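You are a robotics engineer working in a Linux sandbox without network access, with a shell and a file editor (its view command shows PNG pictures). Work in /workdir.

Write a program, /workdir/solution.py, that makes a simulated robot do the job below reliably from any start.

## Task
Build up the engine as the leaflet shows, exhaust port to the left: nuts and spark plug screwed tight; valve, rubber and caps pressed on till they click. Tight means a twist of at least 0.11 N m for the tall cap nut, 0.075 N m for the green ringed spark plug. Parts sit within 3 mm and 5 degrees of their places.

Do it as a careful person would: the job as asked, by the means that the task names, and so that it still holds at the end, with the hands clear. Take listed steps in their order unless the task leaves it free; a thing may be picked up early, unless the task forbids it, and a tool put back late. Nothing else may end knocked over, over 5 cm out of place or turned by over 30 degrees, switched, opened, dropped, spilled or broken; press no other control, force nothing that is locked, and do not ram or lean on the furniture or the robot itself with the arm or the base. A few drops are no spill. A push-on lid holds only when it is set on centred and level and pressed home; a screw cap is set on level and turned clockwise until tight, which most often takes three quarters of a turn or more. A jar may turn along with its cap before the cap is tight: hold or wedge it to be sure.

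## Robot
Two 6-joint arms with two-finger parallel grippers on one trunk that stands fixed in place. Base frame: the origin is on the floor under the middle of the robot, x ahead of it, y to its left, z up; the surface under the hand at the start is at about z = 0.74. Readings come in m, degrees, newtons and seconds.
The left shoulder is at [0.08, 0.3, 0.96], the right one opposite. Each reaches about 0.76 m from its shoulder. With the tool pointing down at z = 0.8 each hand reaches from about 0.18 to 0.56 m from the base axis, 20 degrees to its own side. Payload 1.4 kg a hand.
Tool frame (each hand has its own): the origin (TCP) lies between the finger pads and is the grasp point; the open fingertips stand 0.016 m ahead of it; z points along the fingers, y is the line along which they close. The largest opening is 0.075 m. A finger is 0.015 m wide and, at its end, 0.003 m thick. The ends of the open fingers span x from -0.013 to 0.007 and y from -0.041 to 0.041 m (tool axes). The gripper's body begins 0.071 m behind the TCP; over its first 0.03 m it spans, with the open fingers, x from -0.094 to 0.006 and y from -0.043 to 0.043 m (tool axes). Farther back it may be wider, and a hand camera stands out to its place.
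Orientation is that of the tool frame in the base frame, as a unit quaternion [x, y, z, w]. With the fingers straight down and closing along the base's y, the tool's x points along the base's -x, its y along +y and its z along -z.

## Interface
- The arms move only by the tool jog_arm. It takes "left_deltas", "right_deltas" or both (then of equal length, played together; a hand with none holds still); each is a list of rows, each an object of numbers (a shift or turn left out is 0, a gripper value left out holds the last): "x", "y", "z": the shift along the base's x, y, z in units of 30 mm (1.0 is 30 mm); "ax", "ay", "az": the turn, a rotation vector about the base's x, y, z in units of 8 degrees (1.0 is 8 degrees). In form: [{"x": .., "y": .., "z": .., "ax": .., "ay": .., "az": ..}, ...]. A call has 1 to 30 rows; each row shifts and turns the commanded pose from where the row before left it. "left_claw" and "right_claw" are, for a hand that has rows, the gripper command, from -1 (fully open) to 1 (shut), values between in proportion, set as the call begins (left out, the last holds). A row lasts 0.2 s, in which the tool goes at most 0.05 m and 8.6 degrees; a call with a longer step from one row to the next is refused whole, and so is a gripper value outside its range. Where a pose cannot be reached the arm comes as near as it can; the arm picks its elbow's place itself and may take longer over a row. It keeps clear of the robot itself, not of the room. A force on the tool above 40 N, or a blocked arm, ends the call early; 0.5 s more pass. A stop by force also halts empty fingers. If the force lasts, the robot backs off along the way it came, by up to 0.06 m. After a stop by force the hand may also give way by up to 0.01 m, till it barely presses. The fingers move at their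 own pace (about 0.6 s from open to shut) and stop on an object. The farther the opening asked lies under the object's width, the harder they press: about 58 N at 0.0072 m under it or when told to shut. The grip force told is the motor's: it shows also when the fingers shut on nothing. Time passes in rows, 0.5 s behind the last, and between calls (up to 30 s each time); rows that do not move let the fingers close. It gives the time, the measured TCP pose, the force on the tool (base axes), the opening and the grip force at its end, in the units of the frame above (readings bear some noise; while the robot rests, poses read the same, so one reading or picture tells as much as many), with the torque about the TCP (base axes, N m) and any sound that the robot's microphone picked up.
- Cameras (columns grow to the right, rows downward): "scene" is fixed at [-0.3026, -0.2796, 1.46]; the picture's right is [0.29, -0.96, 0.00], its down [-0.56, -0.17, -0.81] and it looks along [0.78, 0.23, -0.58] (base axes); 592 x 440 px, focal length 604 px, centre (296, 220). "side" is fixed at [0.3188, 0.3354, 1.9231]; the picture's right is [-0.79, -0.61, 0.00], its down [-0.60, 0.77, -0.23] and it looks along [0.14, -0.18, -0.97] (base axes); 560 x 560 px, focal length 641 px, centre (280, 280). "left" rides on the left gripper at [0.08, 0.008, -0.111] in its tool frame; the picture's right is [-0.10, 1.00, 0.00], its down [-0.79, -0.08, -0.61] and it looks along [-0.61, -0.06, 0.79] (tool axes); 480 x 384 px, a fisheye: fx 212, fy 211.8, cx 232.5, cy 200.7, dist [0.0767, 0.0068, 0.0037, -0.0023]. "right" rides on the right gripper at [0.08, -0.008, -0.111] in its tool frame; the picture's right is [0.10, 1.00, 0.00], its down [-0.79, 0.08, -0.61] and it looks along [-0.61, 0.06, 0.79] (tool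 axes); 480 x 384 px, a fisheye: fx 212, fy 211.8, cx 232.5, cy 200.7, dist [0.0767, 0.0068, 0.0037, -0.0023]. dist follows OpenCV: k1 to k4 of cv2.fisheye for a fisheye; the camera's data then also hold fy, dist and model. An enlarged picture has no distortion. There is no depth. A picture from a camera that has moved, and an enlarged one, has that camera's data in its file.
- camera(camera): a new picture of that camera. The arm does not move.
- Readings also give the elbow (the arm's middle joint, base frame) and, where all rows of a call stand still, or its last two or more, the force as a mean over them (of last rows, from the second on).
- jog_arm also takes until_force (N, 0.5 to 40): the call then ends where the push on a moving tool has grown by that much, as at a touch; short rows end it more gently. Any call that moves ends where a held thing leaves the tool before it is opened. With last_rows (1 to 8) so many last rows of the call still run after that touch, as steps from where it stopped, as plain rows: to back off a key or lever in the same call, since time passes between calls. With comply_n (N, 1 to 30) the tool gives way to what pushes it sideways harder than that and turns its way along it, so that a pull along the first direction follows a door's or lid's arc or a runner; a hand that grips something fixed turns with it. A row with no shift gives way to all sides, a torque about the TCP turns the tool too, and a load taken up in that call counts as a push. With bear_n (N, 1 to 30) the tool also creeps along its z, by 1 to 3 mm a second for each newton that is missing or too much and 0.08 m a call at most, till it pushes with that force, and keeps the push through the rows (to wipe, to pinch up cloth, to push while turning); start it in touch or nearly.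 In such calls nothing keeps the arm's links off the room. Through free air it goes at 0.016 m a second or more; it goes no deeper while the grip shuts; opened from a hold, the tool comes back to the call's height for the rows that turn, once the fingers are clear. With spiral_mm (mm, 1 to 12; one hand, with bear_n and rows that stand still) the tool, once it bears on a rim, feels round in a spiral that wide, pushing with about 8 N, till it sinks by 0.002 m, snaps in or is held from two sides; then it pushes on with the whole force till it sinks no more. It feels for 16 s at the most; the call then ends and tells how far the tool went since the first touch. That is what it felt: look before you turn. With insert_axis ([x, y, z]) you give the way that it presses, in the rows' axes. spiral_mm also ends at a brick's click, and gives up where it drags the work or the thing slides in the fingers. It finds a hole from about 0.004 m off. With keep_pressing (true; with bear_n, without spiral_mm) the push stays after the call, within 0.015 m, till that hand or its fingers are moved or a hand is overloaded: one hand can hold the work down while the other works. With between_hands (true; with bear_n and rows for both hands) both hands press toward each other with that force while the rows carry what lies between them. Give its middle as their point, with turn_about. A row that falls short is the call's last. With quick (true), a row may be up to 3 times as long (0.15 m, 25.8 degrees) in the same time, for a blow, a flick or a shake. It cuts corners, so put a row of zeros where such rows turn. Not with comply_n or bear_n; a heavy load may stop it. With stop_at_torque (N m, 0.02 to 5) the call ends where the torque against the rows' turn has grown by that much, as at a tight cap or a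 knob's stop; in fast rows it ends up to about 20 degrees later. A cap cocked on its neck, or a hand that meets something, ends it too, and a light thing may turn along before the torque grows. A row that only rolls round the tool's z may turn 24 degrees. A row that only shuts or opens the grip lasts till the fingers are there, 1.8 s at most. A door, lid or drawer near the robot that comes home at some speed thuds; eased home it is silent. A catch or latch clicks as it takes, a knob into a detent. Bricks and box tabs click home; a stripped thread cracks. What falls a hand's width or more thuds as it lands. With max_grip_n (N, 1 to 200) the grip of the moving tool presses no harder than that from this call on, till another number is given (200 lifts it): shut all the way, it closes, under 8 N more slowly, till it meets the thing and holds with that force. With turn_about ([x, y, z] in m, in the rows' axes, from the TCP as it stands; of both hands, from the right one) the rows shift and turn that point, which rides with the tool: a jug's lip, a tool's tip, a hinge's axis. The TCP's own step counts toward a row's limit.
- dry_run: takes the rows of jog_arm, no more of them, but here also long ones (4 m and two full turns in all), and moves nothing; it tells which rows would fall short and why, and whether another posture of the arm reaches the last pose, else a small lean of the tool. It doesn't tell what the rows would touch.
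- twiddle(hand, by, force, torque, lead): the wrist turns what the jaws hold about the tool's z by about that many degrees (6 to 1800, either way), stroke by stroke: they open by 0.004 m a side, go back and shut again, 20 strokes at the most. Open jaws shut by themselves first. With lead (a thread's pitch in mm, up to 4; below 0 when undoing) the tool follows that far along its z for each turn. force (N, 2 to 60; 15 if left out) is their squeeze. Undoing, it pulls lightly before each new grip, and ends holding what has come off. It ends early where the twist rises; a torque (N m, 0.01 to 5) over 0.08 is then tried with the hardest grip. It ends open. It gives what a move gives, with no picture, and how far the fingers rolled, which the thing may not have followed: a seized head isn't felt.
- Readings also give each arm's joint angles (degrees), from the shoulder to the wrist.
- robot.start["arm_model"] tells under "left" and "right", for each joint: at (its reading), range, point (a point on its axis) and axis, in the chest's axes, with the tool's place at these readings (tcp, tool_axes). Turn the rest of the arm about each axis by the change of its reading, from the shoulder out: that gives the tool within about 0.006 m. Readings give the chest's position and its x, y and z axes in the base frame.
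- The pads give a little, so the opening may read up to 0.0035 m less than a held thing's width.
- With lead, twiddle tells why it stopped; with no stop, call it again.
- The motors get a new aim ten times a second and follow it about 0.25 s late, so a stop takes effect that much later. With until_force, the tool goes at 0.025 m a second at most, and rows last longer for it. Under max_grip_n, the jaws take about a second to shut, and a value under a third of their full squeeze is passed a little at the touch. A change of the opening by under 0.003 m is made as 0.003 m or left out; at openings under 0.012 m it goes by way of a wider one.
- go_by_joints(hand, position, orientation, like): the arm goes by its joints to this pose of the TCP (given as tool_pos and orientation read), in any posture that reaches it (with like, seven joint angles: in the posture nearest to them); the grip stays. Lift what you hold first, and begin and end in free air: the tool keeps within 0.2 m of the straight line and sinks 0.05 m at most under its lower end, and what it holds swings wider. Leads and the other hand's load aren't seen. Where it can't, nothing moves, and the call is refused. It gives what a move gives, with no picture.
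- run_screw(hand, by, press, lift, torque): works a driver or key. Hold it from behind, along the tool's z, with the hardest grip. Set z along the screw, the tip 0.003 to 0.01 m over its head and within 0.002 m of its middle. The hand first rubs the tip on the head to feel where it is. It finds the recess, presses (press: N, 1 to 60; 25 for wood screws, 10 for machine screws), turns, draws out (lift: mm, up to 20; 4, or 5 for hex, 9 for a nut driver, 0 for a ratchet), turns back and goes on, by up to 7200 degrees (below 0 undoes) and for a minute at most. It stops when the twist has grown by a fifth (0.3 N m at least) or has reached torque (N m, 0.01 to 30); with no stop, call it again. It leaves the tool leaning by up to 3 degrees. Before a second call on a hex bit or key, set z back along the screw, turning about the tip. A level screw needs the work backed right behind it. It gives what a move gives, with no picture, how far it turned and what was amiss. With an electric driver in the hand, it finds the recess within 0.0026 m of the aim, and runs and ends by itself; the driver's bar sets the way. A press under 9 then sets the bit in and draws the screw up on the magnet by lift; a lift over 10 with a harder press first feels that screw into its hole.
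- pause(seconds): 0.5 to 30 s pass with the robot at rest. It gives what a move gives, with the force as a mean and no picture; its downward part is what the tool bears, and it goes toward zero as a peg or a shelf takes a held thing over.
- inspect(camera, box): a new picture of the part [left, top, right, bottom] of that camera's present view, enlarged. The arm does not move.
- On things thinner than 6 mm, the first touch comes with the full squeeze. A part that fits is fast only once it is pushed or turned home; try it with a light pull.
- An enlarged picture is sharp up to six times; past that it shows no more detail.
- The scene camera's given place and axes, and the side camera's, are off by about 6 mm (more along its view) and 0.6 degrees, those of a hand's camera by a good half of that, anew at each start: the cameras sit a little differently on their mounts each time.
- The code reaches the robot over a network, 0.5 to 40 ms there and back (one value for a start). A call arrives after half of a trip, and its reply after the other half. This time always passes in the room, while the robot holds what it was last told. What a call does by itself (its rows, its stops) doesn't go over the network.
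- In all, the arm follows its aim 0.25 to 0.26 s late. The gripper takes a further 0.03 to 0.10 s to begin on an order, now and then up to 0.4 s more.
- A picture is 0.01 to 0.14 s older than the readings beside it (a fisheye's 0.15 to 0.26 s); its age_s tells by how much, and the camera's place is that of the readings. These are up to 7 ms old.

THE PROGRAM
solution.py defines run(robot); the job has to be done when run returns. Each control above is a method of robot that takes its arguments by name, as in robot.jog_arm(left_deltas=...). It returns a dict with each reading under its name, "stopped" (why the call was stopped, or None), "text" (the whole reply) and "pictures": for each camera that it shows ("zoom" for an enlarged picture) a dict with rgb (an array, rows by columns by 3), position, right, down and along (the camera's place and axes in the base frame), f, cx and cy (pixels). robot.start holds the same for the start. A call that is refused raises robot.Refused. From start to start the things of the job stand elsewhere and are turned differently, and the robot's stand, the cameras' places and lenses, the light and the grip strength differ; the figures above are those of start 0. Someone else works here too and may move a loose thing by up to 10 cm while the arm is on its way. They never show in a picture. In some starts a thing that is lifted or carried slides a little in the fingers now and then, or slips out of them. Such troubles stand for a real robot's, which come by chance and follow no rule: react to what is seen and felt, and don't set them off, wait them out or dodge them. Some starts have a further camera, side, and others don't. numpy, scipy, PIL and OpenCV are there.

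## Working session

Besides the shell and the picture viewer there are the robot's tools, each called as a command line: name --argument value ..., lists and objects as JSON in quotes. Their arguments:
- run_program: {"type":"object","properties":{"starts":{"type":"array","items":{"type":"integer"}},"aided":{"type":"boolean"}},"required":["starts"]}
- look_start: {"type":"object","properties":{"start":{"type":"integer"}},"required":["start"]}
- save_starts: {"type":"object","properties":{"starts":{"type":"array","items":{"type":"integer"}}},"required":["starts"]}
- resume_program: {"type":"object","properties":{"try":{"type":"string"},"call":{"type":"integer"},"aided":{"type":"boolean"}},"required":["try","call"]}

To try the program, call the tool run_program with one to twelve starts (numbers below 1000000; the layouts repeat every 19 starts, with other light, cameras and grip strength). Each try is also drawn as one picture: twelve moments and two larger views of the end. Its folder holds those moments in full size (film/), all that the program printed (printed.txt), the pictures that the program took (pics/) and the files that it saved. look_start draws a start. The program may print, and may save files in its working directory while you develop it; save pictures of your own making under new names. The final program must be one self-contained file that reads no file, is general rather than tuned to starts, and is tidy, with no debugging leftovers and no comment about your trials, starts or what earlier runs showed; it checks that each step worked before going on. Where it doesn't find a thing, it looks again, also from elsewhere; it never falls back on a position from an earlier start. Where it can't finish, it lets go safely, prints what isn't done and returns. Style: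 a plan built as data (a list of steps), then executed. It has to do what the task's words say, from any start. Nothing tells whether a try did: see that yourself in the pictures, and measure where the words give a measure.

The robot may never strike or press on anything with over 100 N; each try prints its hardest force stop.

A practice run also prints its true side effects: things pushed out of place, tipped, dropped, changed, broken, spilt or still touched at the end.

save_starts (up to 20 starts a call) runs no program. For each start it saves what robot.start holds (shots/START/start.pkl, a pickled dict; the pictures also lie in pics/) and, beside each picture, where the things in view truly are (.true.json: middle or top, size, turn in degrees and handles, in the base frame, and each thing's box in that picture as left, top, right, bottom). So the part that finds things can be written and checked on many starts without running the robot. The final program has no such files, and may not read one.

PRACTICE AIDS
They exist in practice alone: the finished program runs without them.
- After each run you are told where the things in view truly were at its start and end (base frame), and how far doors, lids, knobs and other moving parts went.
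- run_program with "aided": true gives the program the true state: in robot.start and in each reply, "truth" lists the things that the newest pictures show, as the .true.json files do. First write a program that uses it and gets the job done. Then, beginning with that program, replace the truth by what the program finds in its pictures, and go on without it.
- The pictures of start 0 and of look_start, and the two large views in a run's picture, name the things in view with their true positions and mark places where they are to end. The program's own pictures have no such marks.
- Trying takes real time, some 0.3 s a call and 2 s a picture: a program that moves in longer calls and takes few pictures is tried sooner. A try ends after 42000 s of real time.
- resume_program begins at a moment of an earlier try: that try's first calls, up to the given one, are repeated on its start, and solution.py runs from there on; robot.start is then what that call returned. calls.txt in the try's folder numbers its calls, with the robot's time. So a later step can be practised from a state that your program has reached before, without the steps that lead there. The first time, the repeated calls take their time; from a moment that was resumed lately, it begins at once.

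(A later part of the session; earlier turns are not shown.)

```bash
cd /workdir; cat src/h_skills.py
```

```text
# ---------------------------------------------------------------- handling parts

def fingertips(point):
    """Poses of the hand in which the lowest edge of the fingertips is at a point."""
    yaw, lean = (a.ravel() * DEG for a in np.meshgrid(range(0, 360, 15), range(0, 60, 6)))
    R = stance(yaw, lean)
    edge = np.c_[FINGER_EDGE * np.minimum(lean / (15 * DEG), 1), 0 * lean, 16 + 0 * lean] * MM
    return poses_of(point - (R @ edge[..., None])[..., 0], R)


def steepness(poses):
    return 2 * (1 + poses[:, 2, 2])


class Hands(Survey):
    """Taking parts up and putting them down."""

    def examine(self, arm, part, slack=0.012, doubt=0.005, twists=(0, -6, 6, -12, 12)):
        """Find a resting part again in a close picture. Gives its match, or None if other things hide it."""
        view, start = arm.picture(part.centre(), part.shape.radius + slack), part.T.copy()
        motions = [about(part.centre(), rot(Z * a * DEG)) for a in twists]
        if len(visible(view, part, self.covers(arm), 999)[0]) < 0.25 * len(visible(view, part, [], 999)[0]) + 10:
            return None
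        match = refind(view, part, self.covers(arm), part.spun(motions), slack, np.array([doubt, doubt, 0.0015]),
                       (1.5 * DEG, 1.5 * DEG, 8 * DEG), np.eye(3))[0]
        trace('examine', part.name, match, G6(start, part.T))
        show(view, [part], 'examine')
        if match < 0.6:
            part.T = start
        return match

    def examine_load(self, arm, watched=False):
        """Find how the part sits in the fingers. Tells whether it was made out."""
        part, axes = arm.load, arm.hand.T[:3, :3]
        if arm.has_lost():
            raise Trouble(f"the {part.name} has slipped out of the fingers")
        start, tips, best = part.T.copy(), apply(arm.hand.T, [0, 0, 0.01]), (0.5, part.T.copy())
        for slack, most, handicap in ((0.006, 12, 0), (0.016, 30, 0.06)):
            view = arm.picture(part.centre(), part.shape.radius + slack + 0.002)
            motions = [about(tips, rot(axes[:, 1] * a * DEG)) for a in sorted(range(-most, most + 1, 6), key=abs)]
            match = refind(view, part, [], part.spun(motions), slack, np.array([0.25, 0.1, 0.25]) * slack,
                           (2 * DEG, 5 * DEG, 3 * DEG), axes)[0]
            trace('load', part.name, match, G6(start, part.T), 'opening', arm.opening * 1000)
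            show(view, [part], 'load')
            best = max(best, (match - handicap, part.T), key=lambda result: result[0])
            part.T = start
            if match > 0.72:
                break
        part.T = best[1]
        if watched:
            self.triangulate(arm)
        return best[0] > 0.5

    def triangulate(self, arm):
        """Find with the other arm's camera how far the load is from its own hand's camera."""
        part, view = arm.load, arm.other.picture(arm.load.centre(), arm.load.shape.radius + 0.015)
        sight, start, results = unit(part.centre() - apply(arm.hand.T, arm.mount[:3, 3])), part.world(), []
        for far in (0, -2, 2, -4, 4, -6, 6, -8, 8):
            part.place(shifted(start, far * MM * sight))
            match, edges = fit([(view, part)], [part.doubt(0.7 * MM, 0.5 * DEG)], self.covers(arm.other), MM)[0]
            results.append((match * min(edges / 25, 1) - 0.01 * abs(far), part.world()))
        match, T = max(results, key=lambda result: result[0])
        trace('triangulate', np.array([m for m, _ in results]))
        part.place(T if match > 0.6 else start)

    def get_level(self, arm, point):
        """Learn from a wide picture of the big things round a point how high the hand is."""
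        view = arm.picture(point, 0.16)
        bodies = [body for body in self.things(BLOCK, BOARD, RACK) if norm(body.centre() - point) < 0.2]
        free = [arm.hand.doubt(0.002, 0.005)] + [body.doubt((0.003, 0.003, 1e-5), (1e-5, 1e-5, 0.02)) for body in bodies]
        fit([(view, body) for body in bodies + [self.engine]], free, self.covers(arm), reach=6 * MM)
        trace('level', G6(arm.hand.prior, arm.hand.T))
        arm.learn()

    def grasp(self, move, part, force):
        """Shut the fingers on a part, with a look at it from several heights on the way down."""
        arm, start, way = move.arm, part.T, exit_way(part.T @ move.grasp)

        def tool(height):
            return shifted(part.spun_to(start) @ move.grasp, height * way)

        arm.other.park()
        arm.jaws(move.opening)
        heights = [0.08, HOVER, 0.014]
        path, room = arm.postures(np.array([tool(height) for height in np.linspace(0.08, HOVER, 4)]))
        if room.min() < 2 * DEG or arm.free(path) < 2 * MM:
            del heights[0]
        arm.travel(arm.postures(tool(heights[0]))[0], rest=3)
        self.get_level(arm, part.centre())
        seen = False
        for height in heights:
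            if height < heights[0]:
                arm.glide(tool(height), step=0.007, rest=3, free=True)
            match = self.examine(arm, part, *((0.004, 0.001) if seen else (0.012, 0.002)))
            if match is not None and match < 0.6 and seen:
                match = self.examine(arm, part, 0.012, 0.002)
            if match is not None and match < (0.42 if seen else 0.6) and height <= HOVER:
                raise Trouble(f"the {part.name} is not where it was")
            seen |= match is not None and match >= 0.6
        arm.glide(tool(MM), step=0.005)
        thin = part.shape.high[2] < 3 * MM
        arm.settle(tool(-0.5 * MM * thin))
        if thin and gap(tool(0), arm.hand.T)[2] > 0.4 * MM:
            arm.sink(arm.hand.T[:3, 3], gap(tool(0), arm.hand.T)[2] + 0.6 * MM)
        arm.jaws(0, force, rows=7)
        trace('grip', arm.opening * 1000, 'of', move.width * 1000, arm.reply[arm.side + '_grasp_force'], G6(tool(0), arm.hand.T))
        if not 0.55 * move.width < arm.opening < move.width + (9 if move.drag else 4) * MM:
            arm.jaws(move.opening, rows=4)
            arm.glide(shifted(arm.hand.T, HOVER * way), step=0.008)
            raise Trouble(f"the fingers have missed the {part.name}")
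        return (inv(arm.hand.T) @ tool(0))[1, 3] * Y

    def take(self, move, part):
        """Pick a part up. Tells whether it was made out in the fingers."""
        arm, way = move.arm, exit_way(part.T @ move.grasp)
        centring = self.grasp(move, part, part.kind.grip)
        part.T, part.parent = shifted(move.skew @ inv(arm.hand.T) @ part.T, -centring), arm.hand
        arm.load, arm.gripped = part, arm.opening
        arm.glide(shifted(arm.hand.T, HOVER * way), step=0.008, rest=3)
        arm.retreat()
        return self.examine_load(arm)

    def drag(self, move, part):
        """Slide a part over the bench to where it can be picked up."""
        arm = move.arm
        self.grasp(move, part, 20)
        self.examine(arm, part, 0.02, twists=range(-36, 37, 6))
        motions = way_nearer(arm, part)
        poses, pull = motions @ arm.hand.T, unit(apply(motions[-1], part.centre()) - part.centre())
        path = arm.divided([arm.q, *arm.postures(poses)[0]], 0.008, 3 * DEG)[1:]
        trace('drag', pull, G6(part.T, motions[-1] @ part.T), len(path))
        arm.follow(path, push=np.outer(np.linspace(1, 0.5, len(path)), arm.leaning(0.7 * part.kind.weight * pull, poses[0, :3, 3])))
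        trace('dragged', arm.opening * 1000, G6(poses[-1], arm.hand.T))
        if arm.opening > 0.5 * move.width:
            part.T = motions[-1] @ part.T
        arm.play([arm.q] * 2)
        arm.jaws(move.opening, rows=4)
        arm.glide(shifted(arm.hand.T, HOVER * exit_way(arm.hand.T)), step=0.006)
        arm.retreat()

    def release(self, arm, rise=HOVER, margin=3 * MM):
        arm.load.hand_over(None)
        arm.load = None
        arm.play([arm.q] * 2)
        arm.jaws(min(arm.opening + 2 * margin + 1.5 * MM, MOST_OPEN), rows=4)
        arm.glide(shifted(arm.hand.T, rise * exit_way(arm.hand.T)), step=0.006, rest=3)

    def put_down(self, arm, planned=None):
        """Set the load on the bench: as planned, if the hold allows it."""
        part = arm.load
        for _ in range(3):
            spin = None if planned is None else Station(arm, part, planned, taking=False).best()
            T, hold = way_down(arm) if spin is None else planned @ spin, part.T
            arm.travel(arm.postures(shifted(T, 0.025 * Z) @ inv(hold))[0], rest=3)
            self.examine_load(arm)
            T = T @ inv(part.spun_to(hold)) @ part.T
            if norm(between(hold, part.spun_to(hold)) * np.repeat([1, 0.04], 3)) < 4 * MM:
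                break
        self.get_level(arm, T[:3, 3])
        arm.glide(shifted(T, 4 * MM * Z) @ inv(part.T), step=0.007, rest=0)
        arm.glide(shifted(T, -4 * MM * Z) @ inv(part.T), step=0.002)
        trace('put down', spin is not None, G6(T, part.world()))
        self.release(arm, margin=5 * MM)
        part.T = pose((*part.T[:2, 3], T[2, 3]), T[:3, :3])

    def recover(self):
        """Bring both hands into the open, and empty."""
        for arm in self.arms:
            if arm.load is not None:
                arm.play([arm.q] * 3)
            if arm.has_lost():
                arm.load.hand_over(None)
                arm.load = None
            if arm.load is None and arm.reply[arm.side + "_grasp_force"] > 4:
                arm.jaws(min(arm.opening + 0.008, MOST_OPEN), rows=4)
            arm.retreat()
        for arm in self.arms:
            if arm.load is not None:
                arm.other.park()
                self.put_down(arm)


# ---------------------------------------------------------------- fitting parts

class Fitter(Hands):
    """Work at the engine."""

    def __init__(self, robot):
        super().__init__(robot)
        self.tips = None

    def marks(self, point):
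        """The things on the engine by which a camera finds its place near a point."""
        self.tips = self.tips or Body("tips", stud_tips_shape(), np.eye(4), self.engine)
        return [self.engine, self.tips] + [body for body in self.room.bodies if getattr(body, "fitted", False)
                                           and norm(body.centre() - point) < 0.07 + 1.5 * body.shape.radius]

    def wide_view(self, arm, point):
        """A picture of a point and of much of the engine."""
        view = arm.picture((point + self.place(30, 0, 70)) / 2, 0.11)
        view.covers += self.covers(arm)
        return view

    def orient(self, arm, point):
        """Learn from a wide picture of the engine where the hand is."""
        view = self.wide_view(arm, point)
        fit([(view, body) for body in self.marks(point)], [arm.hand.doubt(0.003, 0.01)], reach=6 * MM)
        trace('orient', arm.side, G6(arm.hand.prior, arm.hand.T))
        arm.learn()

    def watch(self, arm, mouth, path):
        """Bring the other arm's camera to where it sees a mouth from the side. Tells whether it got there."""
        part, point = arm.load, mouth[:3, 3]
        hand = Frame(shifted(mouth, 3 * MM * Z) @ inv(part.T))
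        bodies = [Body(body.name, body.shape, body.T, hand) for body in arm.cover()]
        bodies += [body for body in self.room.bodies if body is not part]
        ahead = unit(point - apply(hand.T, arm.mount[:3, 3]))
        held = Body(part.name, part.shape, part.T, hand)

        def want(eyes):
            return 6 * (unit(point - eyes) @ ahead) ** 2

        def sees(eye):
            points = apply(held.world(), part.shape.outline(apply(inv(held.world()), eye))[0])
            points = points[thinned(len(points), 200)]
            points = points[unhidden(eye, points, [held], held)]
            rim = point + level(polygon(4 * MM, 6), 1.5 * MM)
            return unhidden(eye, points, bodies).mean() > 0.35 and unhidden(eye, rim, bodies).mean() > 0.8

        return arm.other.face(point, (0.19, 0.3), (10, 42), want, sees, path)

    def line_up(self, arm, point, watched):
        """Find how the load stands to the engine, from a wide picture and close ones. Gives the load's match."""
        part, marks, arms = arm.load, self.marks(point), [arm, arm.other][:1 + watched]
        if arm.has_lost():
            raise Trouble(f"the {part.name} has slipped out of the fingers")
        wide = self.wide_view(arm, point)
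        views = [one.picture((point + part.centre()) / 2, max(0.04, part.shape.radius + 0.005)) for one in arms]
        free = [arm.hand.doubt(0.002, 0.007), arm.other.hand.doubt(0.0005, 0.001)]
        free += [part.doubt((0.002, 0.0006, 0.002), (1 * DEG, 3 * DEG, 2 * DEG), arm.hand.T[:3, :3])]
        free += [body.doubt(0.3 * MM, 0.4 * DEG) for body in marks[2:]]
        for view in views:
            view.covers += self.covers(view.arm)
        overall = [(wide, body) for body in marks]
        fit(overall, [arm.hand], reach=6 * MM)
        fit([(view, body) for view in views for body in marks] + overall, free, reach=1.5 * MM)
        fit([(view, part) for view in views], [part], reach=3 * MM)
        results = fit([(view, body) for body in [part] + marks for view in views] + overall, free, reach=MM)
        trace('line up', np.array(results[:3 * len(views)]).T[0], G6(arm.hand.prior, arm.hand.T)[:3], 'part', G6(part.prior, part.T), 'sd', np.sqrt(np.diag(part.spread))[:3] * 1000)
        for view in views: show(view, [part] + marks, 'line up')
        arm.learn()
        arm.other.hand.T = arm.other.hand.prior
        return min(match for match, edges in results[:len(views)] + [(1, 99)] if edges > 20)

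    def align(self, arm, mouth, play, watched):
        """Bring the load in line with a pose some millimetres under it. Gives its height over that pose."""
        part = arm.load
        lever = float(np.clip(part.shape.radius, 0.018, 0.04))
        for count in range(13):
            if self.line_up(arm, mouth()[:3, 3], watched) < 0.5:
                self.examine_load(arm, watched)
            way, error = arm.sinking(part.world()[:3, 3]), gap(part.world(), part.over(mouth()))
            height = -error[2]
            shoulder = arm.linkage.jacobian(arm.q, part.world()[:3, 3])[:, 1]
            error -= shoulder * error[2] / shoulder[2]
            trace('off', error[:2] * 1000, 'height', height * 1000, error[3:] / DEG)
            if not 2.5 * MM < height < 10 * MM:
                error[:3] += way * (height - 6 * MM) / -way[2]
            error[3:5] *= max(0, 1 - 1.7 * DEG / max(norm(error[3:5]), 1e-9))
            weights = np.diag([1, 1, 1, lever, lever, lever if part.kind.order else 0])
            weights[:3, :3] -= 0.7 * np.outer(way, way)
            if count == 12 or norm(weights @ error) < play * (1 + count / 16):
                return height
            if norm(weights @ error) > 5 * MM:
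                self.bring_to(arm, mouth(), 7 * MM)
            else:
                arm.nudge_by(error, part.world()[:3, 3], weights)

    def bring_to(self, arm, T, height, **options):
        arm.glide(shifted(arm.load.over(T), height * Z) @ inv(arm.load.T), step=0.005, **options)

    def depth_in(self, arm, mouth, watched):
        """How deep the load is in an opening; below zero if it is not in line with it."""
        if self.line_up(arm, mouth()[:3, 3], watched) < 0.5:
            self.examine_load(arm, watched)
        error = gap(arm.load.over(mouth()), arm.load.world())
        way = arm.sinking(arm.load.world()[:3, 3])
        trace('lowered', error * np.repeat([1000, 1 / DEG], 3))
        astray = min(norm(error[:2]), norm(error[:2] - way[:2] * error[2] / way[2]))
        return max(-error[2], 0) if astray < 2.5 * MM else -astray

    def insert(self, arm, mouth, step, watched, free):
        """Bring the load over a pose at which it enters an opening, and lower it into that."""
        part = arm.load
        for _ in range(4):
            self.orient(arm, mouth()[:3, 3])
            if free:
                self.examine_load(arm)
            self.bring_to(arm, mouth(), 7.5 * MM, free=free)
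            height = self.align(arm, mouth, step.play * MM, watched)
            arm.sink(part.world()[:3, 3], height + step.depth * MM)
            depth = self.depth_in(arm, mouth, watched)
            if 0 <= depth < step.enough * MM:
                arm.shake(part.world()[:3, 3], 1.3 * MM, 0, step.push)
                depth = self.depth_in(arm, mouth, watched)
            if depth >= step.enough * MM:
                return
            self.bring_to(arm, mouth(), 12 * MM)
        raise Trouble(f"the {part.name} does not go on")

    def locate(self, arm, part, poses):
        """Find which of these poses, roughly, a part on the engine has. Tells whether it has one."""
        point, eyes = apply(poses[0], part.shape.middle), []
        covers = [body for body in self.room.bodies if body is not part]
        points = apply(poses[0], part.shape.edges[thinned(len(part.shape.edges), 60), :3])
        for count in range(3):
            if count and not any(one.other.park() or one.face(
                    point, (0.17 + part.shape.radius, 0.3 + part.shape.radius), (25, 75),
                    lambda ahead: sum(5 * np.exp(-np.sum((ahead - eye) ** 2, 1) / 0.12 ** 2) for eye in eyes),
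                    lambda eye: unhidden(eye, points, covers).mean() > 0.3) for one in [arm]):
                arm = arm.other
                continue
            self.orient(arm, point)
            view, results = arm.picture(point, part.shape.radius + 0.015), []
            eyes.append(view.eye())
            for T in poses:
                part.place(T)
                fit([(view, part)], [part.doubt(2 * MM, 4 * DEG)], self.covers(arm), reach=3 * MM)
                match, edges = fit([(view, part)], [part], self.covers(arm), MM)[0]
                results.append((match * min(edges / 25, 1), part.world()))
            match, T = max(results, key=lambda result: result[0])
            part.place(T if match > 0.62 else poses[0])
            trace('locate', part.name, np.array([m for m, _ in results]), G6(poses[0], T))
            show(view, [part], 'locate', self.covers(arm))
            if match > 0.62:
                return True
        return False

    def touch(self, part, spot, opening, dislike=lambda poses: 0):
        """Set the fingertips of one hand on a spot of a part, given in the part's frame. Gives the arm."""
        point = apply(part.world(), spot)
        poses = fingertips(point + MM * Z)
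        rise = max(HOVER, self.place(0, 0, STUD_TOP + 10)[2] - point[2]) if opening == STRADDLE else HOVER
        arm, T = best_touch(self.arms, poses, steepness(poses) + dislike(poses), opening, [part], rise)
        if arm is None:
            raise Trouble(f"no hand reaches the {part.name}")
        arm.other.park()
        arm.jaws(opening, 20, rows=3)
        arm.travel(arm.postures(shifted(T, rise * Z))[0], rest=3)
        self.orient(arm, point)
        arm.glide(shifted(T, 5 * MM * Z), step=0.008, free=True)
        self.orient(arm, point)
        arm.settle(shifted(T, 4 * MM * Z))
        arm.sink(point, 7 * MM)
        return arm

    def stroke(self, part, seat, thread):
        """The arm and the hand poses of the longest clockwise stroke that can be made on a seated part."""
        options = []
        for arm, lean in itertools.product(self.arms, range(24, 72, 6)):
            hold = pinch((0, 0, thread.height), Y, 0, 3, [lean])[0][0]
            yaws = heading(seat[:3, 3] - arm.linkage.foot) - np.arange(-120, 121, 5) * DEG
            poses = poses_of(seat[:3, 3], turns(2, yaws)) @ hold
            q, room = arm.linkage.readings(poses)
            room = np.minimum(room, arm.linkage.readings(poses_of(poses[:, :3, 3] + 0.012 * Z, poses[:, :3, :3]))[1])
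            gaps = np.array([arm.clearance(one[None], thread.opening, [part]) if r > 0 else -1 for one, r in zip(q, room)])
            costs = 2 * np.exp(-np.maximum(room, 0) / (5 * DEG)) + np.exp(-np.maximum(gaps, -MM) / (1.5 * MM))
            costs[(room < 3 * DEG) | (gaps < -MM)] = np.inf
            for steps in (24, 18, 12):
                windows = np.lib.stride_tricks.sliding_window_view(costs, steps + 1).max(1)
                first = int(windows.argmin())
                if windows[first] < np.inf:
                    options.append((24 / steps + lean / 90 + windows[first], arm, poses[first:first + steps + 1]))
        if not options:
            raise Trouble(f"no hand can turn the {part.name}")
        return min(options, key=lambda option: option[0])[1:]

    def gauge(self, arm, part, seat):
        """How high a part on its thread stands over its seat."""
        self.orient(arm, seat[:3, 3])
        view, start = arm.picture(part.centre(), part.shape.radius + 0.01), part.world()
        part.place(pose((*seat[:2, 3], start[2, 3]), swing(start[:3, 2], Z) @ start[:3, :3]))
        match = refind(view, part, self.covers(arm), part.spun([np.eye(4)]), 0.005, np.array([0.0005, 0.0005, 0.003]),
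                       (2 * DEG, 2 * DEG, 10 * DEG), np.eye(3))[0]
        show(view, [part], 'gauge')
        trace('gauge', match, gap(seat, part.world())[:3] * 1000, 'tilt', angle(part.world()[:3, 2], Z) / DEG, 'phase', heading(part.world()[:3, 0]) / DEG % 60)
        if match < 0.55:
            part.place(start)
            raise Trouble(f"the {part.name} is not to be seen on its thread")
        return gap(seat, part.world())[2]

    def screw(self, part, seat, thread):
        """Turn a part that stands on its thread till the fingers slip on it. Tells whether it is tight."""
        arm, poses = self.stroke(part, seat, thread)
        trace('stroke', arm.side, len(poses), angle(poses[0, :3, 2], -Z) / DEG)
        arm.other.park()
        arm.jaws(thread.opening)
        height = gap(seat, part.world())[2]
        rise = (part.shape.high[2] - thread.height * MM + 0.02) * Z
        arm.travel(arm.postures(shifted(poses[0], height * Z + rise))[0], rest=3)

        def path():
            return arm.postures(poses_of(poses[:, :3, 3] + height * Z, poses[:, :3, :3]))[0]

        def turn_once(**claw):
            twists = []
            for piece, options in ((path()[1:-6], claw), (path()[-6:], {})):
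                arm.follow(piece, rest=1, push=arm.leaning(-2 * Z, seat[:3, 3]), **options)
                twists.append(arm.reply[arm.side + "_ft_torque"][2])
                trace('  twist', twists[-1], arm.opening * 1000, arm.reply[arm.side + '_grasp_force'], np.array(arm.reply[arm.side + '_ft_force']))
            arm.follow(path()[-2::-2], wait=4, **arm.claw(thread.opening))
            return np.array(twists)

        height = self.gauge(arm, part, seat)
        arm.glide(shifted(poses[0], height * Z), step=0.006)
        idle, slips = turn_once(), 0
        for count in range(1, 40 * 24 // len(poses)):
            twist = np.max(turn_once(wait=7, **arm.claw(0, thread.grip)) - idle)
            slips = slips + 1 if twist > thread.twist else 0
            if slips >= 2 or count % 4 == 0:
                height = self.gauge(arm, part, seat)
            if slips >= 2 and height < 1.2 * MM or slips == 8:
                break
        arm.glide(shifted(arm.hand.T, rise), step=0.008)
        return slips >= 2 and height < 2.5 * MM
```

```bash
cd /workdir; cat src/i_plan.py src/j_job.py
```

```text
# ---------------------------------------------------------------- the plan

# Each step puts a part on its seat, a point in the frame of the part that bears it. At each of its gates (heights
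# over the seat) the part enters something: it is lined up to within its play, and lowered by a depth, or at least
# by enough; where it sticks, it is stirred under a push. The fingers take it so low over the seat, and then
# finish the work. Lengths are in mm, the push is in N.
Step = collections.namedtuple("Step", "kind bearer seat gates play depth enough push low finish")

PLAN = [
    Step(OIL_CAP, None, (140, -12, 77.8), [10.2], 0.6, 6, 1.3, 6, 0, "press"),
    Step(VALVE, None, (86, 0, 62), [26], 0.8, 12, 6, 4, 0, "press"),
    Step(RUBBER, VALVE, (0, 0, 34), [10], 0.7, 7, 3.5, 9, 0, "press"),
    *[Step(DOWEL, None, (x, y, 87), [STUD_TOP - 87], 0.65, 7, 3, 3, 6, "drop") for x, y in STUDS[:2]],
    Step(BASE_GASKET, None, (0, 0, DECK), [STUD_TOP - DECK], 0.9, 7, 3, 2, 48, "aim"),
    Step(BARREL, None, (0, 0, 83.5), [STUD_TOP - 93.5, 48.7, 10], 1.0, 7, 3, 4, 0, "bed"),
    Step(HEAD_GASKET, None, (0, 0, 157.5), [STUD_TOP - 157.5], 0.55, 7, 3, 2, 6, "drop"),
    Step(HEAD, None, (0, 0, 159), [STUD_TOP - 159], 0.7, 7, 3, 4, 0, "bed"),
    *[Step(WASHER, None, (x, y, 171), [STUD_TOP - 171], 0.5, 4.5, 2.2, 3, 9.5, "drop") for x, y in STUDS],
    *[Step(NUT, None, (x, y, 173.5), [STUD_TOP - 173.5], 0.6, 6, 2, 3, 2, "screw") for x, y in STUDS],
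    Step(PLUG, HEAD, (0, 0, 0), [12], 0.8, 6, 2, 3, 3, "screw"),
    Step(PLUG_CAP, PLUG, (0, 0, 35), [34], 0.7, 7, 3.5, 7, 0, "press"),
]


# ---------------------------------------------------------------- carrying the plan out

class Job(Fitter):
    """Does the steps of a plan, checks each, and tries again where one goes wrong."""

    def __init__(self, robot):
        super().__init__(robot)
        self.done, self.part, self.placed, self.clicked = 0, None, False, False

    def seat(self, step, spin=np.eye(4), height=0.0):
        """The pose of a step's part, so many mm over its seat."""
        bearer = self.engine if step.bearer is None else self.things(step.bearer)[0]
        return pose(apply(bearer.world(), np.array(step.seat) * MM) + height * MM * Z, self.engine.T[:3, :3]) @ spin

    def goal(self, step, part, arm):
        """The station at which an arm fits a part."""
        point = self.seat(step)[:3, 3]

        def extra(arm, poses):
            cost = steepness(poses) * (step.finish == "press")
            if step.finish == "screw":
                cost += np.minimum(((np.arccos(-poses[:, 2, 2]) - 36 * DEG) / (25 * DEG)) ** 2 + (poses[:, 2, 0] > 0), 1.5)
                cost += sum(0.4 * (arm.linkage.readings(about(point, rot(-Z * a)) @ poses)[1] < 3 * DEG) for a in (0.7, 1.5))
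            return cost

        return Station(arm, part, self.seat(step, height=step.low), self.headroom(step), False, extra)

    def headroom(self, step):
        return (step.gates[0] - step.low) * MM + 0.02

    def moves(self, step, part):
        return plan_moves(self.arms, part, [self.goal(step, part, arm).screen() for arm in self.arms])

    # ---- getting a part into the hand

    def renew(self, part):
        """Have a close look at a loose part, and look for it if it has gone."""
        return self.look_at(part) or self.search(part.kind, part.centre())

    def choose(self, step):
        """The part to take next, which may be one that is in the way, and the move for it."""
        if not self.loose(step.kind):
            self.search(step.kind, None if self.part is None else self.part.centre())
        parts, options = self.loose(step.kind), []
        for part in sorted(parts, key=lambda one: (one is not self.part, norm(one.centre() - self.engine.centre()))):
            options.append((self.moves(step, part)[1] if len(parts) > 1 else 0, part))
            if options[-1][0] < 2 * REGRASP_COST + 2:
                break
        part = min(options, key=lambda option: option[0])[1]
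        self.part = self.renew(part)
        self.part.shunned = part.shunned
        moves, cost = self.moves(step, self.part)
        trace('plan', self.part.name, cost, describe(self, moves))
        arm = self.nearest_arm(self.part.centre())
        if step.kind.drags.any() and (not moves or cost > 4 and norm((self.part.centre() - arm.linkage.foot)[:2]) > 0.64):
            moves = [move for move in [plan_drag(arm, self.part)] if move] or moves
            trace('drag plan', describe(self, moves))
        if moves:
            return self.part, moves[0]
        return self.clear_way(step, self.part)

    def clear_way(self, step, part):
        """A loose part that keeps the hands from another, and the move that takes it aside."""
        others = [body for body in self.room.bodies if isinstance(getattr(body, "kind", None), Kind)
                  and not body.fitted and body is not part and norm(body.centre() - part.centre()) < 0.2]
        for other in sorted(others, key=lambda body: norm(body.centre() - part.centre()) - body.shape.radius):
            self.room.bodies.remove(other)
            helps = self.moves(step, part)[0]
            self.room.bodies.append(other)
            if helps and plan_aside(self.arms, other):
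                other = self.renew(other)
                move = plan_aside(self.arms, other)
                if move:
                    return other, move
        raise Trouble(f"no hand can get at the {part.name}")

    def fetch(self, step):
        """Take a step's part, putting it down on the way where need be. Gives the arm and the part's spin."""
        for _ in range(7):
            part, move = self.choose(step)
            try:
                seen = self.drag(move, part) if move.drag else self.take(move, part)
            except Trouble:
                holds = part.kind.holds
                part.shunned = part.shunned + np.exp(-np.sum((holds - holds[move.hold]) ** 2, (1, 2)) / 0.15)
                raise
            if move.drag:
                continue
            spin = self.goal(step, part, move.arm).best() if move.final and seen else None
            if spin is not None:
                return move.arm, spin
            self.put_down(move.arm, None if move.final else move.goal)
        raise Trouble(f"no hold on the {step.kind.name} serves")

    # ---- putting it on

    def put_on(self, step, arm, spin):
        """Take the load to its seat and let it go there."""
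        part, gate = arm.load, step.gates[0]
        for _ in range(3):
            hold = part.T
            high = self.seat(step, spin, gate + (45 if part.kind.weight else 22))
            arm.travel(arm.postures(high @ inv(hold))[0], rest=3)
            self.examine_load(arm)
            spin = spin @ inv(part.spun_to(hold)) @ part.T
            if norm(between(hold, part.spun_to(hold)) * np.repeat([1, 0.04], 3)) < 3 * MM:
                break
            spin = self.goal(step, part, arm).best()
            if spin is None:
                raise Trouble(f"the {part.name} has shifted in the fingers")
        way = [self.seat(step, spin, height) @ inv(part.T) for height in np.linspace(step.low, gate + 40, 4)]
        watched = self.watch(arm, self.seat(step, spin, gate), arm.postures(np.array(way))[0])
        trace('watched', watched)
        if watched:
            self.orient(arm.other, self.seat(step, spin, gate)[:3, 3])
        clicks = arm.clicks
        for gate in step.gates:
            self.insert(arm, lambda: self.seat(step, spin, gate), step, watched, gate == step.gates[0])
        finish = {"drop": self.drop, "aim": self.aim, "bed": self.bed, "press": self.press, "screw": self.start}
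        try:
            finish[step.finish](step, arm, spin, watched, clicks)
        except Trouble as trouble:
            print(f"{part.name}: {trouble}")
        self.clicked = arm.clicks > clicks
        if step.finish == "press" and not self.clicked:
            if self.depth_in(arm, lambda: self.seat(step, spin, gate), watched) < step.enough * MM:
                raise Trouble(f"the {part.name} has not gone in")
        self.placed = True
        self.release(arm, max(self.headroom(step), HOVER))
        return arm

    def drop(self, step, arm, spin, watched, clicks):
        if gap(self.seat(step), arm.load.world())[2] > (step.low + 3) * MM:
            self.bring_to(arm, self.seat(step, spin), step.low * MM)

    def aim(self, step, arm, spin, watched, clicks):
        self.bring_to(arm, self.seat(step, spin), (step.low + 2) * MM)
        self.align(arm, lambda: self.seat(step, spin, step.low - 4), 0.55 * MM, watched)

    def bed(self, step, arm, spin, watched, clicks):
        part = arm.load
        self.bring_to(arm, self.seat(step, spin), -2 * MM)
        for force in (3, 5, 7, 9):
            self.line_up(arm, part.world()[:3, 3], watched)
            trace('bed', G6(self.seat(step, spin), part.world()))
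            if self.standing(step, part) < 1.5 * MM:
                break
            arm.shake(part.centre(), 2 * MM, 4 * DEG, force + part.kind.weight / 2)

    def press(self, step, arm, spin, watched, clicks):
        part = arm.load
        if gap(self.seat(step), part.world())[2] > 6 * MM:
            self.bring_to(arm, self.seat(step, spin), 2 * MM)
        arm.jaws(0, rows=3)
        for force in (12, 20, 28, 36):
            if arm.clicks > clicks:
                break
            arm.press(part.world()[:3, 3], force)
            trace('press', force, arm.clicks, G6(self.seat(step, spin), part.world()), said(arm.reply))

    def start(self, step, arm, spin, watched, clicks):
        """Set the load on its thread, and turn it as far as the arm can."""
        part, point = arm.load, self.seat(step)[:3, 3]
        arm.sink(part.world()[:3, 3], 3 * MM)
        arm.other.park()
        path, room = arm.postures(np.array([about(point, rot(-Z * a * DEG)) @ arm.hand.T for a in range(5, 125, 5)]))
        able = [room > 3 * DEG and arm.clearance(q[None], arm.opening + 0.008, [part]) > 0 for q, room in zip(path, room)]
        count = (able + [False]).index(False)
        trace('start', count * 5, G6(self.seat(step, spin), part.world()))
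        if count:
            arm.follow(path[:count], rest=1, push=arm.leaning(-2 * Z, point))

    # ---- seeing that it is home

    def standing(self, step, part):
        """How high the highest point of a part's base is over its seat."""
        base = level(polygon(0.7 * part.shape.high[0], 8), 0)
        return float(apply(part.world(), base)[:, 2].max() - self.seat(step)[2, 3])

    def secure(self, step, arm):
        """See that the part which has been let go is home, and help it there if it is not."""
        part = self.part
        if step.finish == "screw":
            if not self.screw(part, self.seat(step), THREADS[part.kind]):
                raise Trouble(f"the {part.name} is not tight")
            return
        spin = min(part.kind.spins, key=lambda spin: norm(gap(self.seat(step, spin), part.world())[3:]))
        for force in (25, 35, 45, 55, None):
            if not self.locate(arm, part, self.hangs(step, spin)):
                self.placed = False
                raise Trouble(f"the {part.name} is not at its seat")
            height = self.standing(step, part)
            trace('standing', height * 1000, self.clicked)
            if height < 2.5 * MM and (self.clicked or step.finish != "press" or force is None):
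                return
            if force is not None:
                arm = self.thumb(part, force) if step.finish == "press" else self.tamp(step, part, spin)
        raise Trouble(f"the {part.name} does not go home")

    def hangs(self, step, spin):
        """The seat, and the poses in which a part may hang over it."""
        poses = [self.seat(step, spin, height) for height in (0, 4, 8, 11)]
        if step.kind.order == 4:
            across = self.engine.T[:3, :3] @ unit(X - Y)
            poses += [about(poses[1][:3, 3], rot(across * way * 7 * DEG)) @ self.seat(step, spin, 5.5) for way in (1, -1)]
        return poses

    def thumb(self, part, force):
        """Press on the top of a part with the fingertips."""
        top = part.shape.high[2] * Z
        arm = self.touch(part, top, PRESS_OPENINGS.get(part.kind, 0.0))
        clicks = arm.clicks
        arm.press(apply(part.world(), top), force)
        trace('thumb', force, said(arm.reply))
        self.clicked |= arm.clicks > clicks
        arm.glide(shifted(arm.hand.T, HOVER * Z), step=0.008, rest=3)
        return arm

    def tamp(self, step, part, spin):
        """Push a hanging part down and towards its place, with a finger on each side of the stud where it is highest."""
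        seat, top = self.seat(step, spin), min(part.shape.high[2], 0.012 if part.kind is HEAD else 1)
        spots = [apply(inv(seat), self.place(x, y)) * [1, 1, 0] + top * Z for x, y in STUDS]
        spot = max((spot for spot in spots if norm(spot[:2]) < part.shape.radius), key=lambda spot: apply(part.world(), spot)[2])
        point, out = apply(part.world(), spot), unit((apply(seat, spot) - self.place(0, 0)) * [1, 1, 0])
        arm = self.touch(part, spot, STRADDLE if part.kind is not DOWEL else 0.008, lambda poses: 2 * (poses[:, :3, 1] @ out) ** 2)
        way = (apply(seat, spot) - point) * [1, 1, 0]
        way += MM * unit(way)
        path = arm.postures(np.array([shifted(arm.hand.T, way * share) for share in np.linspace(0.2, 1, 5)]))[0]
        arm.follow(path, push=arm.leaning(-1.5 * Z, point))
        arm.play([arm.q])
        arm.glide(shifted(arm.hand.T, HOVER * Z), step=0.008, rest=3)
        arm.retreat()
        return arm

    # ---- the whole

    def do(self, step):
        """Do one step. Tells whether that worked."""
        self.part, self.placed, arm = None, False, self.arms[0]
        for _ in range(ATTEMPTS):
            try:
                self.recover()
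                if not self.placed:
                    arm = self.put_on(step, *self.fetch(step))
                    checkpoint(self, 'placed ' + step.kind.name)
                self.secure(step, arm)
            except Trouble as trouble:
                print(f"{step.kind.name}: {trouble}")
                checkpoint(self, 'trouble')
                continue
            T = self.part.world()
            self.part.place(pose((*T[:2, 3], self.seat(step)[2, 3] if step.kind is not PLUG_CAP else T[2, 3]), swing(T[:3, 2], Z) @ T[:3, :3]))
            self.part.hand_over(self.engine)
            self.part.fitted = True
            return True
        return False

    def prepare(self):
        self.get_bearings()
        checkpoint(self, 'bearings')
        self.survey(self.bench_cells())
        if any(len(self.things(sort)) < sort.count for group in BIG_THINGS + SMALL_THINGS for sort in group):
            self.survey(self.bench_cells(), (0.26, 0.36))
        checkpoint(self, 'surveyed')

    def work(self, plan):
        while self.done < len(plan) and self.do(plan[self.done]):
            self.done += 1
            checkpoint(self, f'done {self.done} {plan[self.done - 1].kind.name}')
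```

```bash
cd /workdir; cat src/c_vision.py
```

```text
# ---------------------------------------------------------------- fitting shapes to pictures

class Frame:
    """A pose within a parent frame, with what is known of it before a fit."""

    fuzz = 0.05  # by how many pixels its outline may seem too large or too small

    def __init__(self, T, parent=None, shape=None):
        self.T, self.parent, self.shape = T.copy(), parent, shape
        self.prior, self.info, self.spread = self.T, np.zeros((6, 6)), np.zeros((6, 6))

    def world(self):
        return self.T if self.parent is None else self.parent.world() @ self.T

    def chain(self):
        return [self] + ([] if self.parent is None else self.parent.chain())

    def doubt(self, shift, turn_by, axes=None):
        """Take the pose as known to these standard deviations, along its own axes or the given ones."""
        sigma = np.r_[np.broadcast_to(shift, 3), np.broadcast_to(turn_by, 3)]
        R = np.eye(3) if axes is None else axes.T @ self.world()[:3, :3]
        both = np.kron(np.eye(2), R)
        self.prior, self.info = self.T.copy(), both.T @ np.diag(sigma ** -2.0) @ both
        return self


class View:
    """A pinhole picture, taken from a frame whose axes are right, down and along."""

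    def __init__(self, picture, frame):
        self.rgb, self.frame = picture["rgb"], frame
        self.f, self.centre = float(picture["f"]), np.array([picture["cx"], picture["cy"]]) - 0.5
        self.size = np.array(self.rgb.shape[1::-1])
        self.maps, self.covers = {}, []

    @property
    @functools.lru_cache(maxsize=6)
    def soft(self):
        return cv2.GaussianBlur(self.rgb.astype(np.float32), (0, 0), 0.7)

    def eye(self):
        return self.frame.world()[:3, 3]

    def project(self, points):
        p = apply(inv(self.frame.world()), points)
        return p[..., :2] / np.maximum(p[..., 2:], 1e-3) * self.f + self.centre

    def inside(self, pixels, border=3):
        return np.all((pixels >= border) & (pixels < self.size - 1 - border), axis=-1)

    def ray(self, pixels):
        flat = (np.asarray(pixels, float) - self.centre) / self.f
        return unit(np.concatenate([flat, np.ones_like(flat[..., :1])], -1)) @ self.frame.world()[:3, :3].T

    def on_level(self, pixels, z):
        ray = self.ray(pixels)
        return self.eye() + ray * (z - self.eye()[2]) / np.minimum(ray[..., 2:], -1e-3)

    def pixel_size(self, point):
        return float(apply(inv(self.frame.world()), point)[2]) / self.f

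    def normals(self, points, along):
        """Pixels of edge points, the normals there, and how squarely each edge is seen."""
        pixels = self.project(points)
        step = self.project(points + along * 1e-4) - pixels
        square = np.linalg.norm(np.cross(unit(points - self.eye()), along), axis=1)
        return pixels, unit(step) @ np.array([[0.0, 1], [-1, 0]]), square

    def steps(self, pixels, normals, reach):
        """The offsets and strengths of colour steps along each normal."""
        offsets = np.arange(-reach - 2, reach + 3, dtype=np.float32)
        profile = 0
        for side in (-1.2, 0, 1.2):
            centre = pixels + side * normals[:, ::-1] * [1, -1]
            grid = (centre[:, None] + offsets[None, :, None] * normals[:, None]).astype(np.float32)
            profile = profile + cv2.remap(self.soft, grid, None, cv2.INTER_LINEAR,
                                          borderMode=cv2.BORDER_REPLICATE) / 3
        change = np.linalg.norm(profile[:, 2:] - profile[:, :-2], axis=2)
        before, peak, after = change[:, :-2], change[:, 1:-1], change[:, 2:]
        is_peak = (peak > before) & (peak >= after)
        exact = offsets[2:-2] + 0.5 * (after - before) / np.maximum(2 * peak - before - after, 1e-3) * is_peak
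        contrast = np.maximum(peak - 2.5, 0) / (profile[:, 2:-2].mean(2) + 40)
        strength = is_peak * contrast / (contrast + 0.06)
        best = np.argsort(-strength, axis=1)[:, :6]
        return np.take_along_axis(exact, best, 1), np.take_along_axis(strength, best, 1)

    def edge_maps(self, shrink):
        """How strongly an edge of each of eight directions lies at or next to each pixel."""
        if shrink not in self.maps:
            small = cv2.resize(self.soft, None, fx=1 / shrink, fy=1 / shrink, interpolation=cv2.INTER_AREA)
            gx, gy = (cv2.Sobel(small, cv2.CV_32F, k, 1 - k) / 4 for k in (1, 0))
            xx, xy, yy = (np.einsum("ijk,ijk->ij", a, b) for a, b in ((gx, gx), (gx, gy), (gy, gy)))
            contrast = np.maximum(np.sqrt(xx + yy) - 3, 0) / (small.mean(2) + 40)
            strength = contrast / (contrast + 0.1) / (xx + yy + 1e-3) ** 3
            maps = []
            for c, s in polygon(1.0, 16)[:8].astype(np.float32):
                response = strength * (c * c * xx + 2 * c * s * xy + s * s * yy) ** 3
                maps.append(cv2.GaussianBlur(response, (0, 0), 0.7))
            self.maps[shrink] = maps
        return self.maps[shrink]


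def unhidden(eye, points, covers, owner=None):
    """Which of the points the covering bodies leave in sight."""
    seen = np.ones(len(points), bool)
    for body in covers:
        if not seen.any():
            break
        back = inv(body.world())
        grow = -0.25 * MM if body is owner else getattr(body, "halo", -0.25 * MM)
        seen[seen] = ~body.shape.hides(apply(back, eye), apply(back, points[seen]), grow)
    return seen


def past_balls(eye, points, balls):
    """Which of the points these balls (rows of x, y, z and radius) leave in sight."""
    rays, ways = unit(points - eye)[:, None], balls[:, :3] - eye
    along = np.maximum(np.sum(rays * ways, -1, keepdims=True), 0)
    return np.all(np.linalg.norm(ways - along * rays, axis=-1) > 1.3 * balls[:, 3], axis=1)


def visible(view, body, covers, most, border=4):
    """The edge points of a body that a view shows: their numbers, points and directions in its frame."""
    T = body.world()
    points, along, exists = body.shape.outline(apply(inv(T), view.eye()))
    pixels, _, square = view.normals(apply(T, points), along @ T[:3, :3].T)
    keep = np.flatnonzero(exists & view.inside(pixels, border) & (square > 0.3))
    keep = keep[thinned(len(keep), 3 * most)]
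    covers = [body] + [c for c in dict.fromkeys(view.covers + list(covers)) if c is not body]
    keep = keep[unhidden(view.eye(), apply(T, points[keep]), covers, body)]
    keep = keep[thinned(len(keep), most)]
    return keep, points[keep], along[keep]


def thinned(count, most):
    return np.sort(np.argsort(np.arange(count) * 0.618034 % 1)[:most])


class Trace:
    """The edges of one body in one view, with the colour steps found near them."""

    def __init__(self, view, body, covers, reach, most):
        self.view, self.body = view, body
        self.numbers, self.points, along = visible(view, body, covers, most)
        T = body.world()
        self.pixels, self.normals, _ = view.normals(apply(T, self.points), along @ T[:3, :3].T)
        self.offsets = self.strengths = np.zeros((0, 1))
        self.swell, self.outward, self.reach = 0.0, np.zeros(0), 4
        if len(self.points):
            grain = view.pixel_size(apply(T, self.points.mean(0)))
            self.reach = int(np.clip(reach / max(grain, 1e-5), 4, 36))
            self.offsets, self.strengths = view.steps(self.pixels, self.normals, self.reach)
            spokes = self.pixels - self.pixels.mean(0)
            self.outward = np.sum(spokes * self.normals, 1) / (np.linalg.norm(spokes, axis=1).mean() + 1)

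    def match(self, sigma):
        """The distance from each edge point to its likeliest step, and the belief in that step."""
        moved = np.sum((self.view.project(apply(self.body.world(), self.points)) - self.pixels) * self.normals, 1)
        errors = self.offsets - (moved + self.swell * self.outward)[:, None]
        belief = self.strengths * np.exp(-0.5 * (errors / sigma) ** 2)
        best = belief.argmax(1)[:, None]
        return np.take_along_axis(errors, best, 1)[:, 0], np.take_along_axis(belief, best, 1)[:, 0]

    def pull(self):
        """The world points, and how a shift of each moves its pixel along the normal."""
        world = apply(self.body.world(), self.points)
        camera = self.view.frame.world()
        p = apply(inv(camera), world)
        slope = np.c_[self.normals, -np.sum(self.normals * p[:, :2], 1) / p[:, 2]] * self.view.f / p[:, 2:]
        return world, slope @ camera[:3, :3].T

    def jacobian(self, free):
        world, slope = self.pull()
        J = np.zeros((len(world), 6 * len(free)))
        for k, frame in enumerate(free):
            sign = (frame in self.body.chain()) - (frame in self.view.frame.chain())
            if sign:
                T = frame.world()
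                J[:, 6 * k:6 * k + 6] = sign * np.c_[slope @ T[:3, :3], np.cross(world - T[:3, 3], slope) @ T[:3, :3]]
        return J


def fit(pairs, free, covers=(), reach=2.5 * MM, most=350):
    """Move the free frames till each (view, body) pair's edges lie on colour steps.

    Gives for each pair the share of its edge points that found a step, and how many there were."""
    size = 6 * len(free)
    for span, finest, shares in ((reach, 1.6, np.linspace(1, 0, 6)), (0, 0.8, (0.6, 0.4, 0.2, 0, 0))):
        traces = [Trace(view, body, covers, span, most) for view, body in pairs]
        for share in shares:
            total = np.diag(np.r_[np.zeros(size), [trace.body.fuzz ** -2 for trace in traces]])
            push = -total @ np.r_[np.zeros(size), [trace.swell for trace in traces]]
            for trace, column in zip(traces, np.eye(len(traces))):
                if len(trace.points):
                    sigma = finest * (0.6 * trace.reach / finest) ** share
                    errors, belief = trace.match(sigma)
                    weight = belief / (belief + 0.25) / max(sigma, 1.0) ** 2 / (1 + len(errors) / 150)
                    J = np.hstack([trace.jacobian(free), np.outer(trace.outward, column)])
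                    total += J.T @ (J * weight[:, None])
                    push += J.T @ (weight * errors)
            for k, frame in enumerate(free):
                own = slice(6 * k, 6 * k + 6)
                total[own, own] += frame.info
                push[own] -= frame.info @ between(frame.prior, frame.T)
            step = np.linalg.solve(total, push)
            for k, frame in enumerate(free):
                frame.T = nudge(frame.T, step[6 * k:6 * k + 6])
            for trace, change in zip(traces, step[size:]):
                trace.swell += change
    spread = np.linalg.inv(total)
    for k, frame in enumerate(free):
        frame.spread = spread[6 * k:6 * k + 6, 6 * k:6 * k + 6]
    return [(float(np.mean(np.minimum(t.match(1.2)[1] / 0.5, 1))) if len(t.points) else 0.0, len(t.points))
            for t in traces]


def gather(layers, pixels, reach):
    """The mean of each pixel's layer round that pixel, for every shift up to reach."""
    total = np.zeros((2 * reach + 1,) * 2, np.float32)
    for layer, (u, v) in zip(layers, np.round(pixels).astype(int).tolist()):
        top, left = max(v - reach, 0), max(u - reach, 0)
        patch = layer[top:max(v + reach + 1, 0), left:max(u + reach + 1, 0)]
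        top, left = top - v + reach, left - u + reach
        total[top:top + patch.shape[0], left:left + patch.shape[1]] += patch
    return total / max(len(pixels), 1)


def edge_scores(view, pixels, normals, shrink, reach):
    maps = view.edge_maps(shrink)
    direction = np.round(np.arctan2(normals[:, 1], normals[:, 0]) * 8 / math.pi).astype(int) % 8
    return gather([maps[d] for d in direction], (pixels + 0.5) / shrink - 0.5, reach)


def best_shift(scores, shrink):
    v, u = np.unravel_index(scores.argmax(), scores.shape)
    return float(scores[v, u]), (np.array([u, v]) - len(scores) // 2) * float(shrink)


def guesses(view, body, covers, motions, reach, shrink, keep=1, most=160):
    """Try world motions of a body, each with every small shift in the picture.

    Gives the best ones: the score, the motion, and the turn about the eye that makes the shift."""
    found, T = [], body.world()
    _, points, along = visible(view, body, covers, most, border=-reach * shrink // 2)
    if len(points) < 8:
        return [(0.0, np.eye(4), np.eye(4))]
    for motion in motions:
        world = apply(motion @ T, points)
        pixels, normals, _ = view.normals(world, along @ (motion @ T)[:3, :3].T)
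        score, shift = best_shift(edge_scores(view, pixels, normals, shrink, reach), shrink)
        middle = pixels.mean(0)
        found.append((score, motion, about(view.eye(), swing(view.ray(middle), view.ray(middle + shift)))))
    return sorted(found, key=lambda item: -item[0])[:keep]


def refind(view, body, covers, motions, slack, shift, turn_by, axes):
    """Fit a body that may be off by some slack, or by one of the motions. Gives its match and its edge count.

    Shift and turn_by are the doubts along the axes."""
    start, centre, results = body.T.copy(), body.centre(), []
    pixels = slack / view.pixel_size(centre)
    shrink = max(2, round(pixels / 20))
    for _, motion, glance in guesses(view, body, covers, motions, max(round(pixels / shrink), 2), shrink, keep=2):
        ray, way = unit(apply(glance @ motion, centre) - view.eye()), centre - view.eye()
        far = np.sum((way @ axes) * (ray @ axes) / np.square(shift)) / np.sum(np.square(ray @ axes / shift))
        body.T = start
        move_frame(body, shifted(motion, view.eye() + far * ray - apply(motion, centre)))
        fit([(view, body)], [body.doubt(shift, turn_by, axes)], covers, reach=2 * MM + body.shape.radius / 20)
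        results.append((fit([(view, body)], [body], covers, MM)[0], body.T.copy()))
    result, body.T = max(results, key=lambda item: item[0][0])
    return result


def move_frame(frame, motion):
    """Move a frame by a motion given in base axes."""
    frame.T = frame.T @ inv(frame.world()) @ motion @ frame.world()
```

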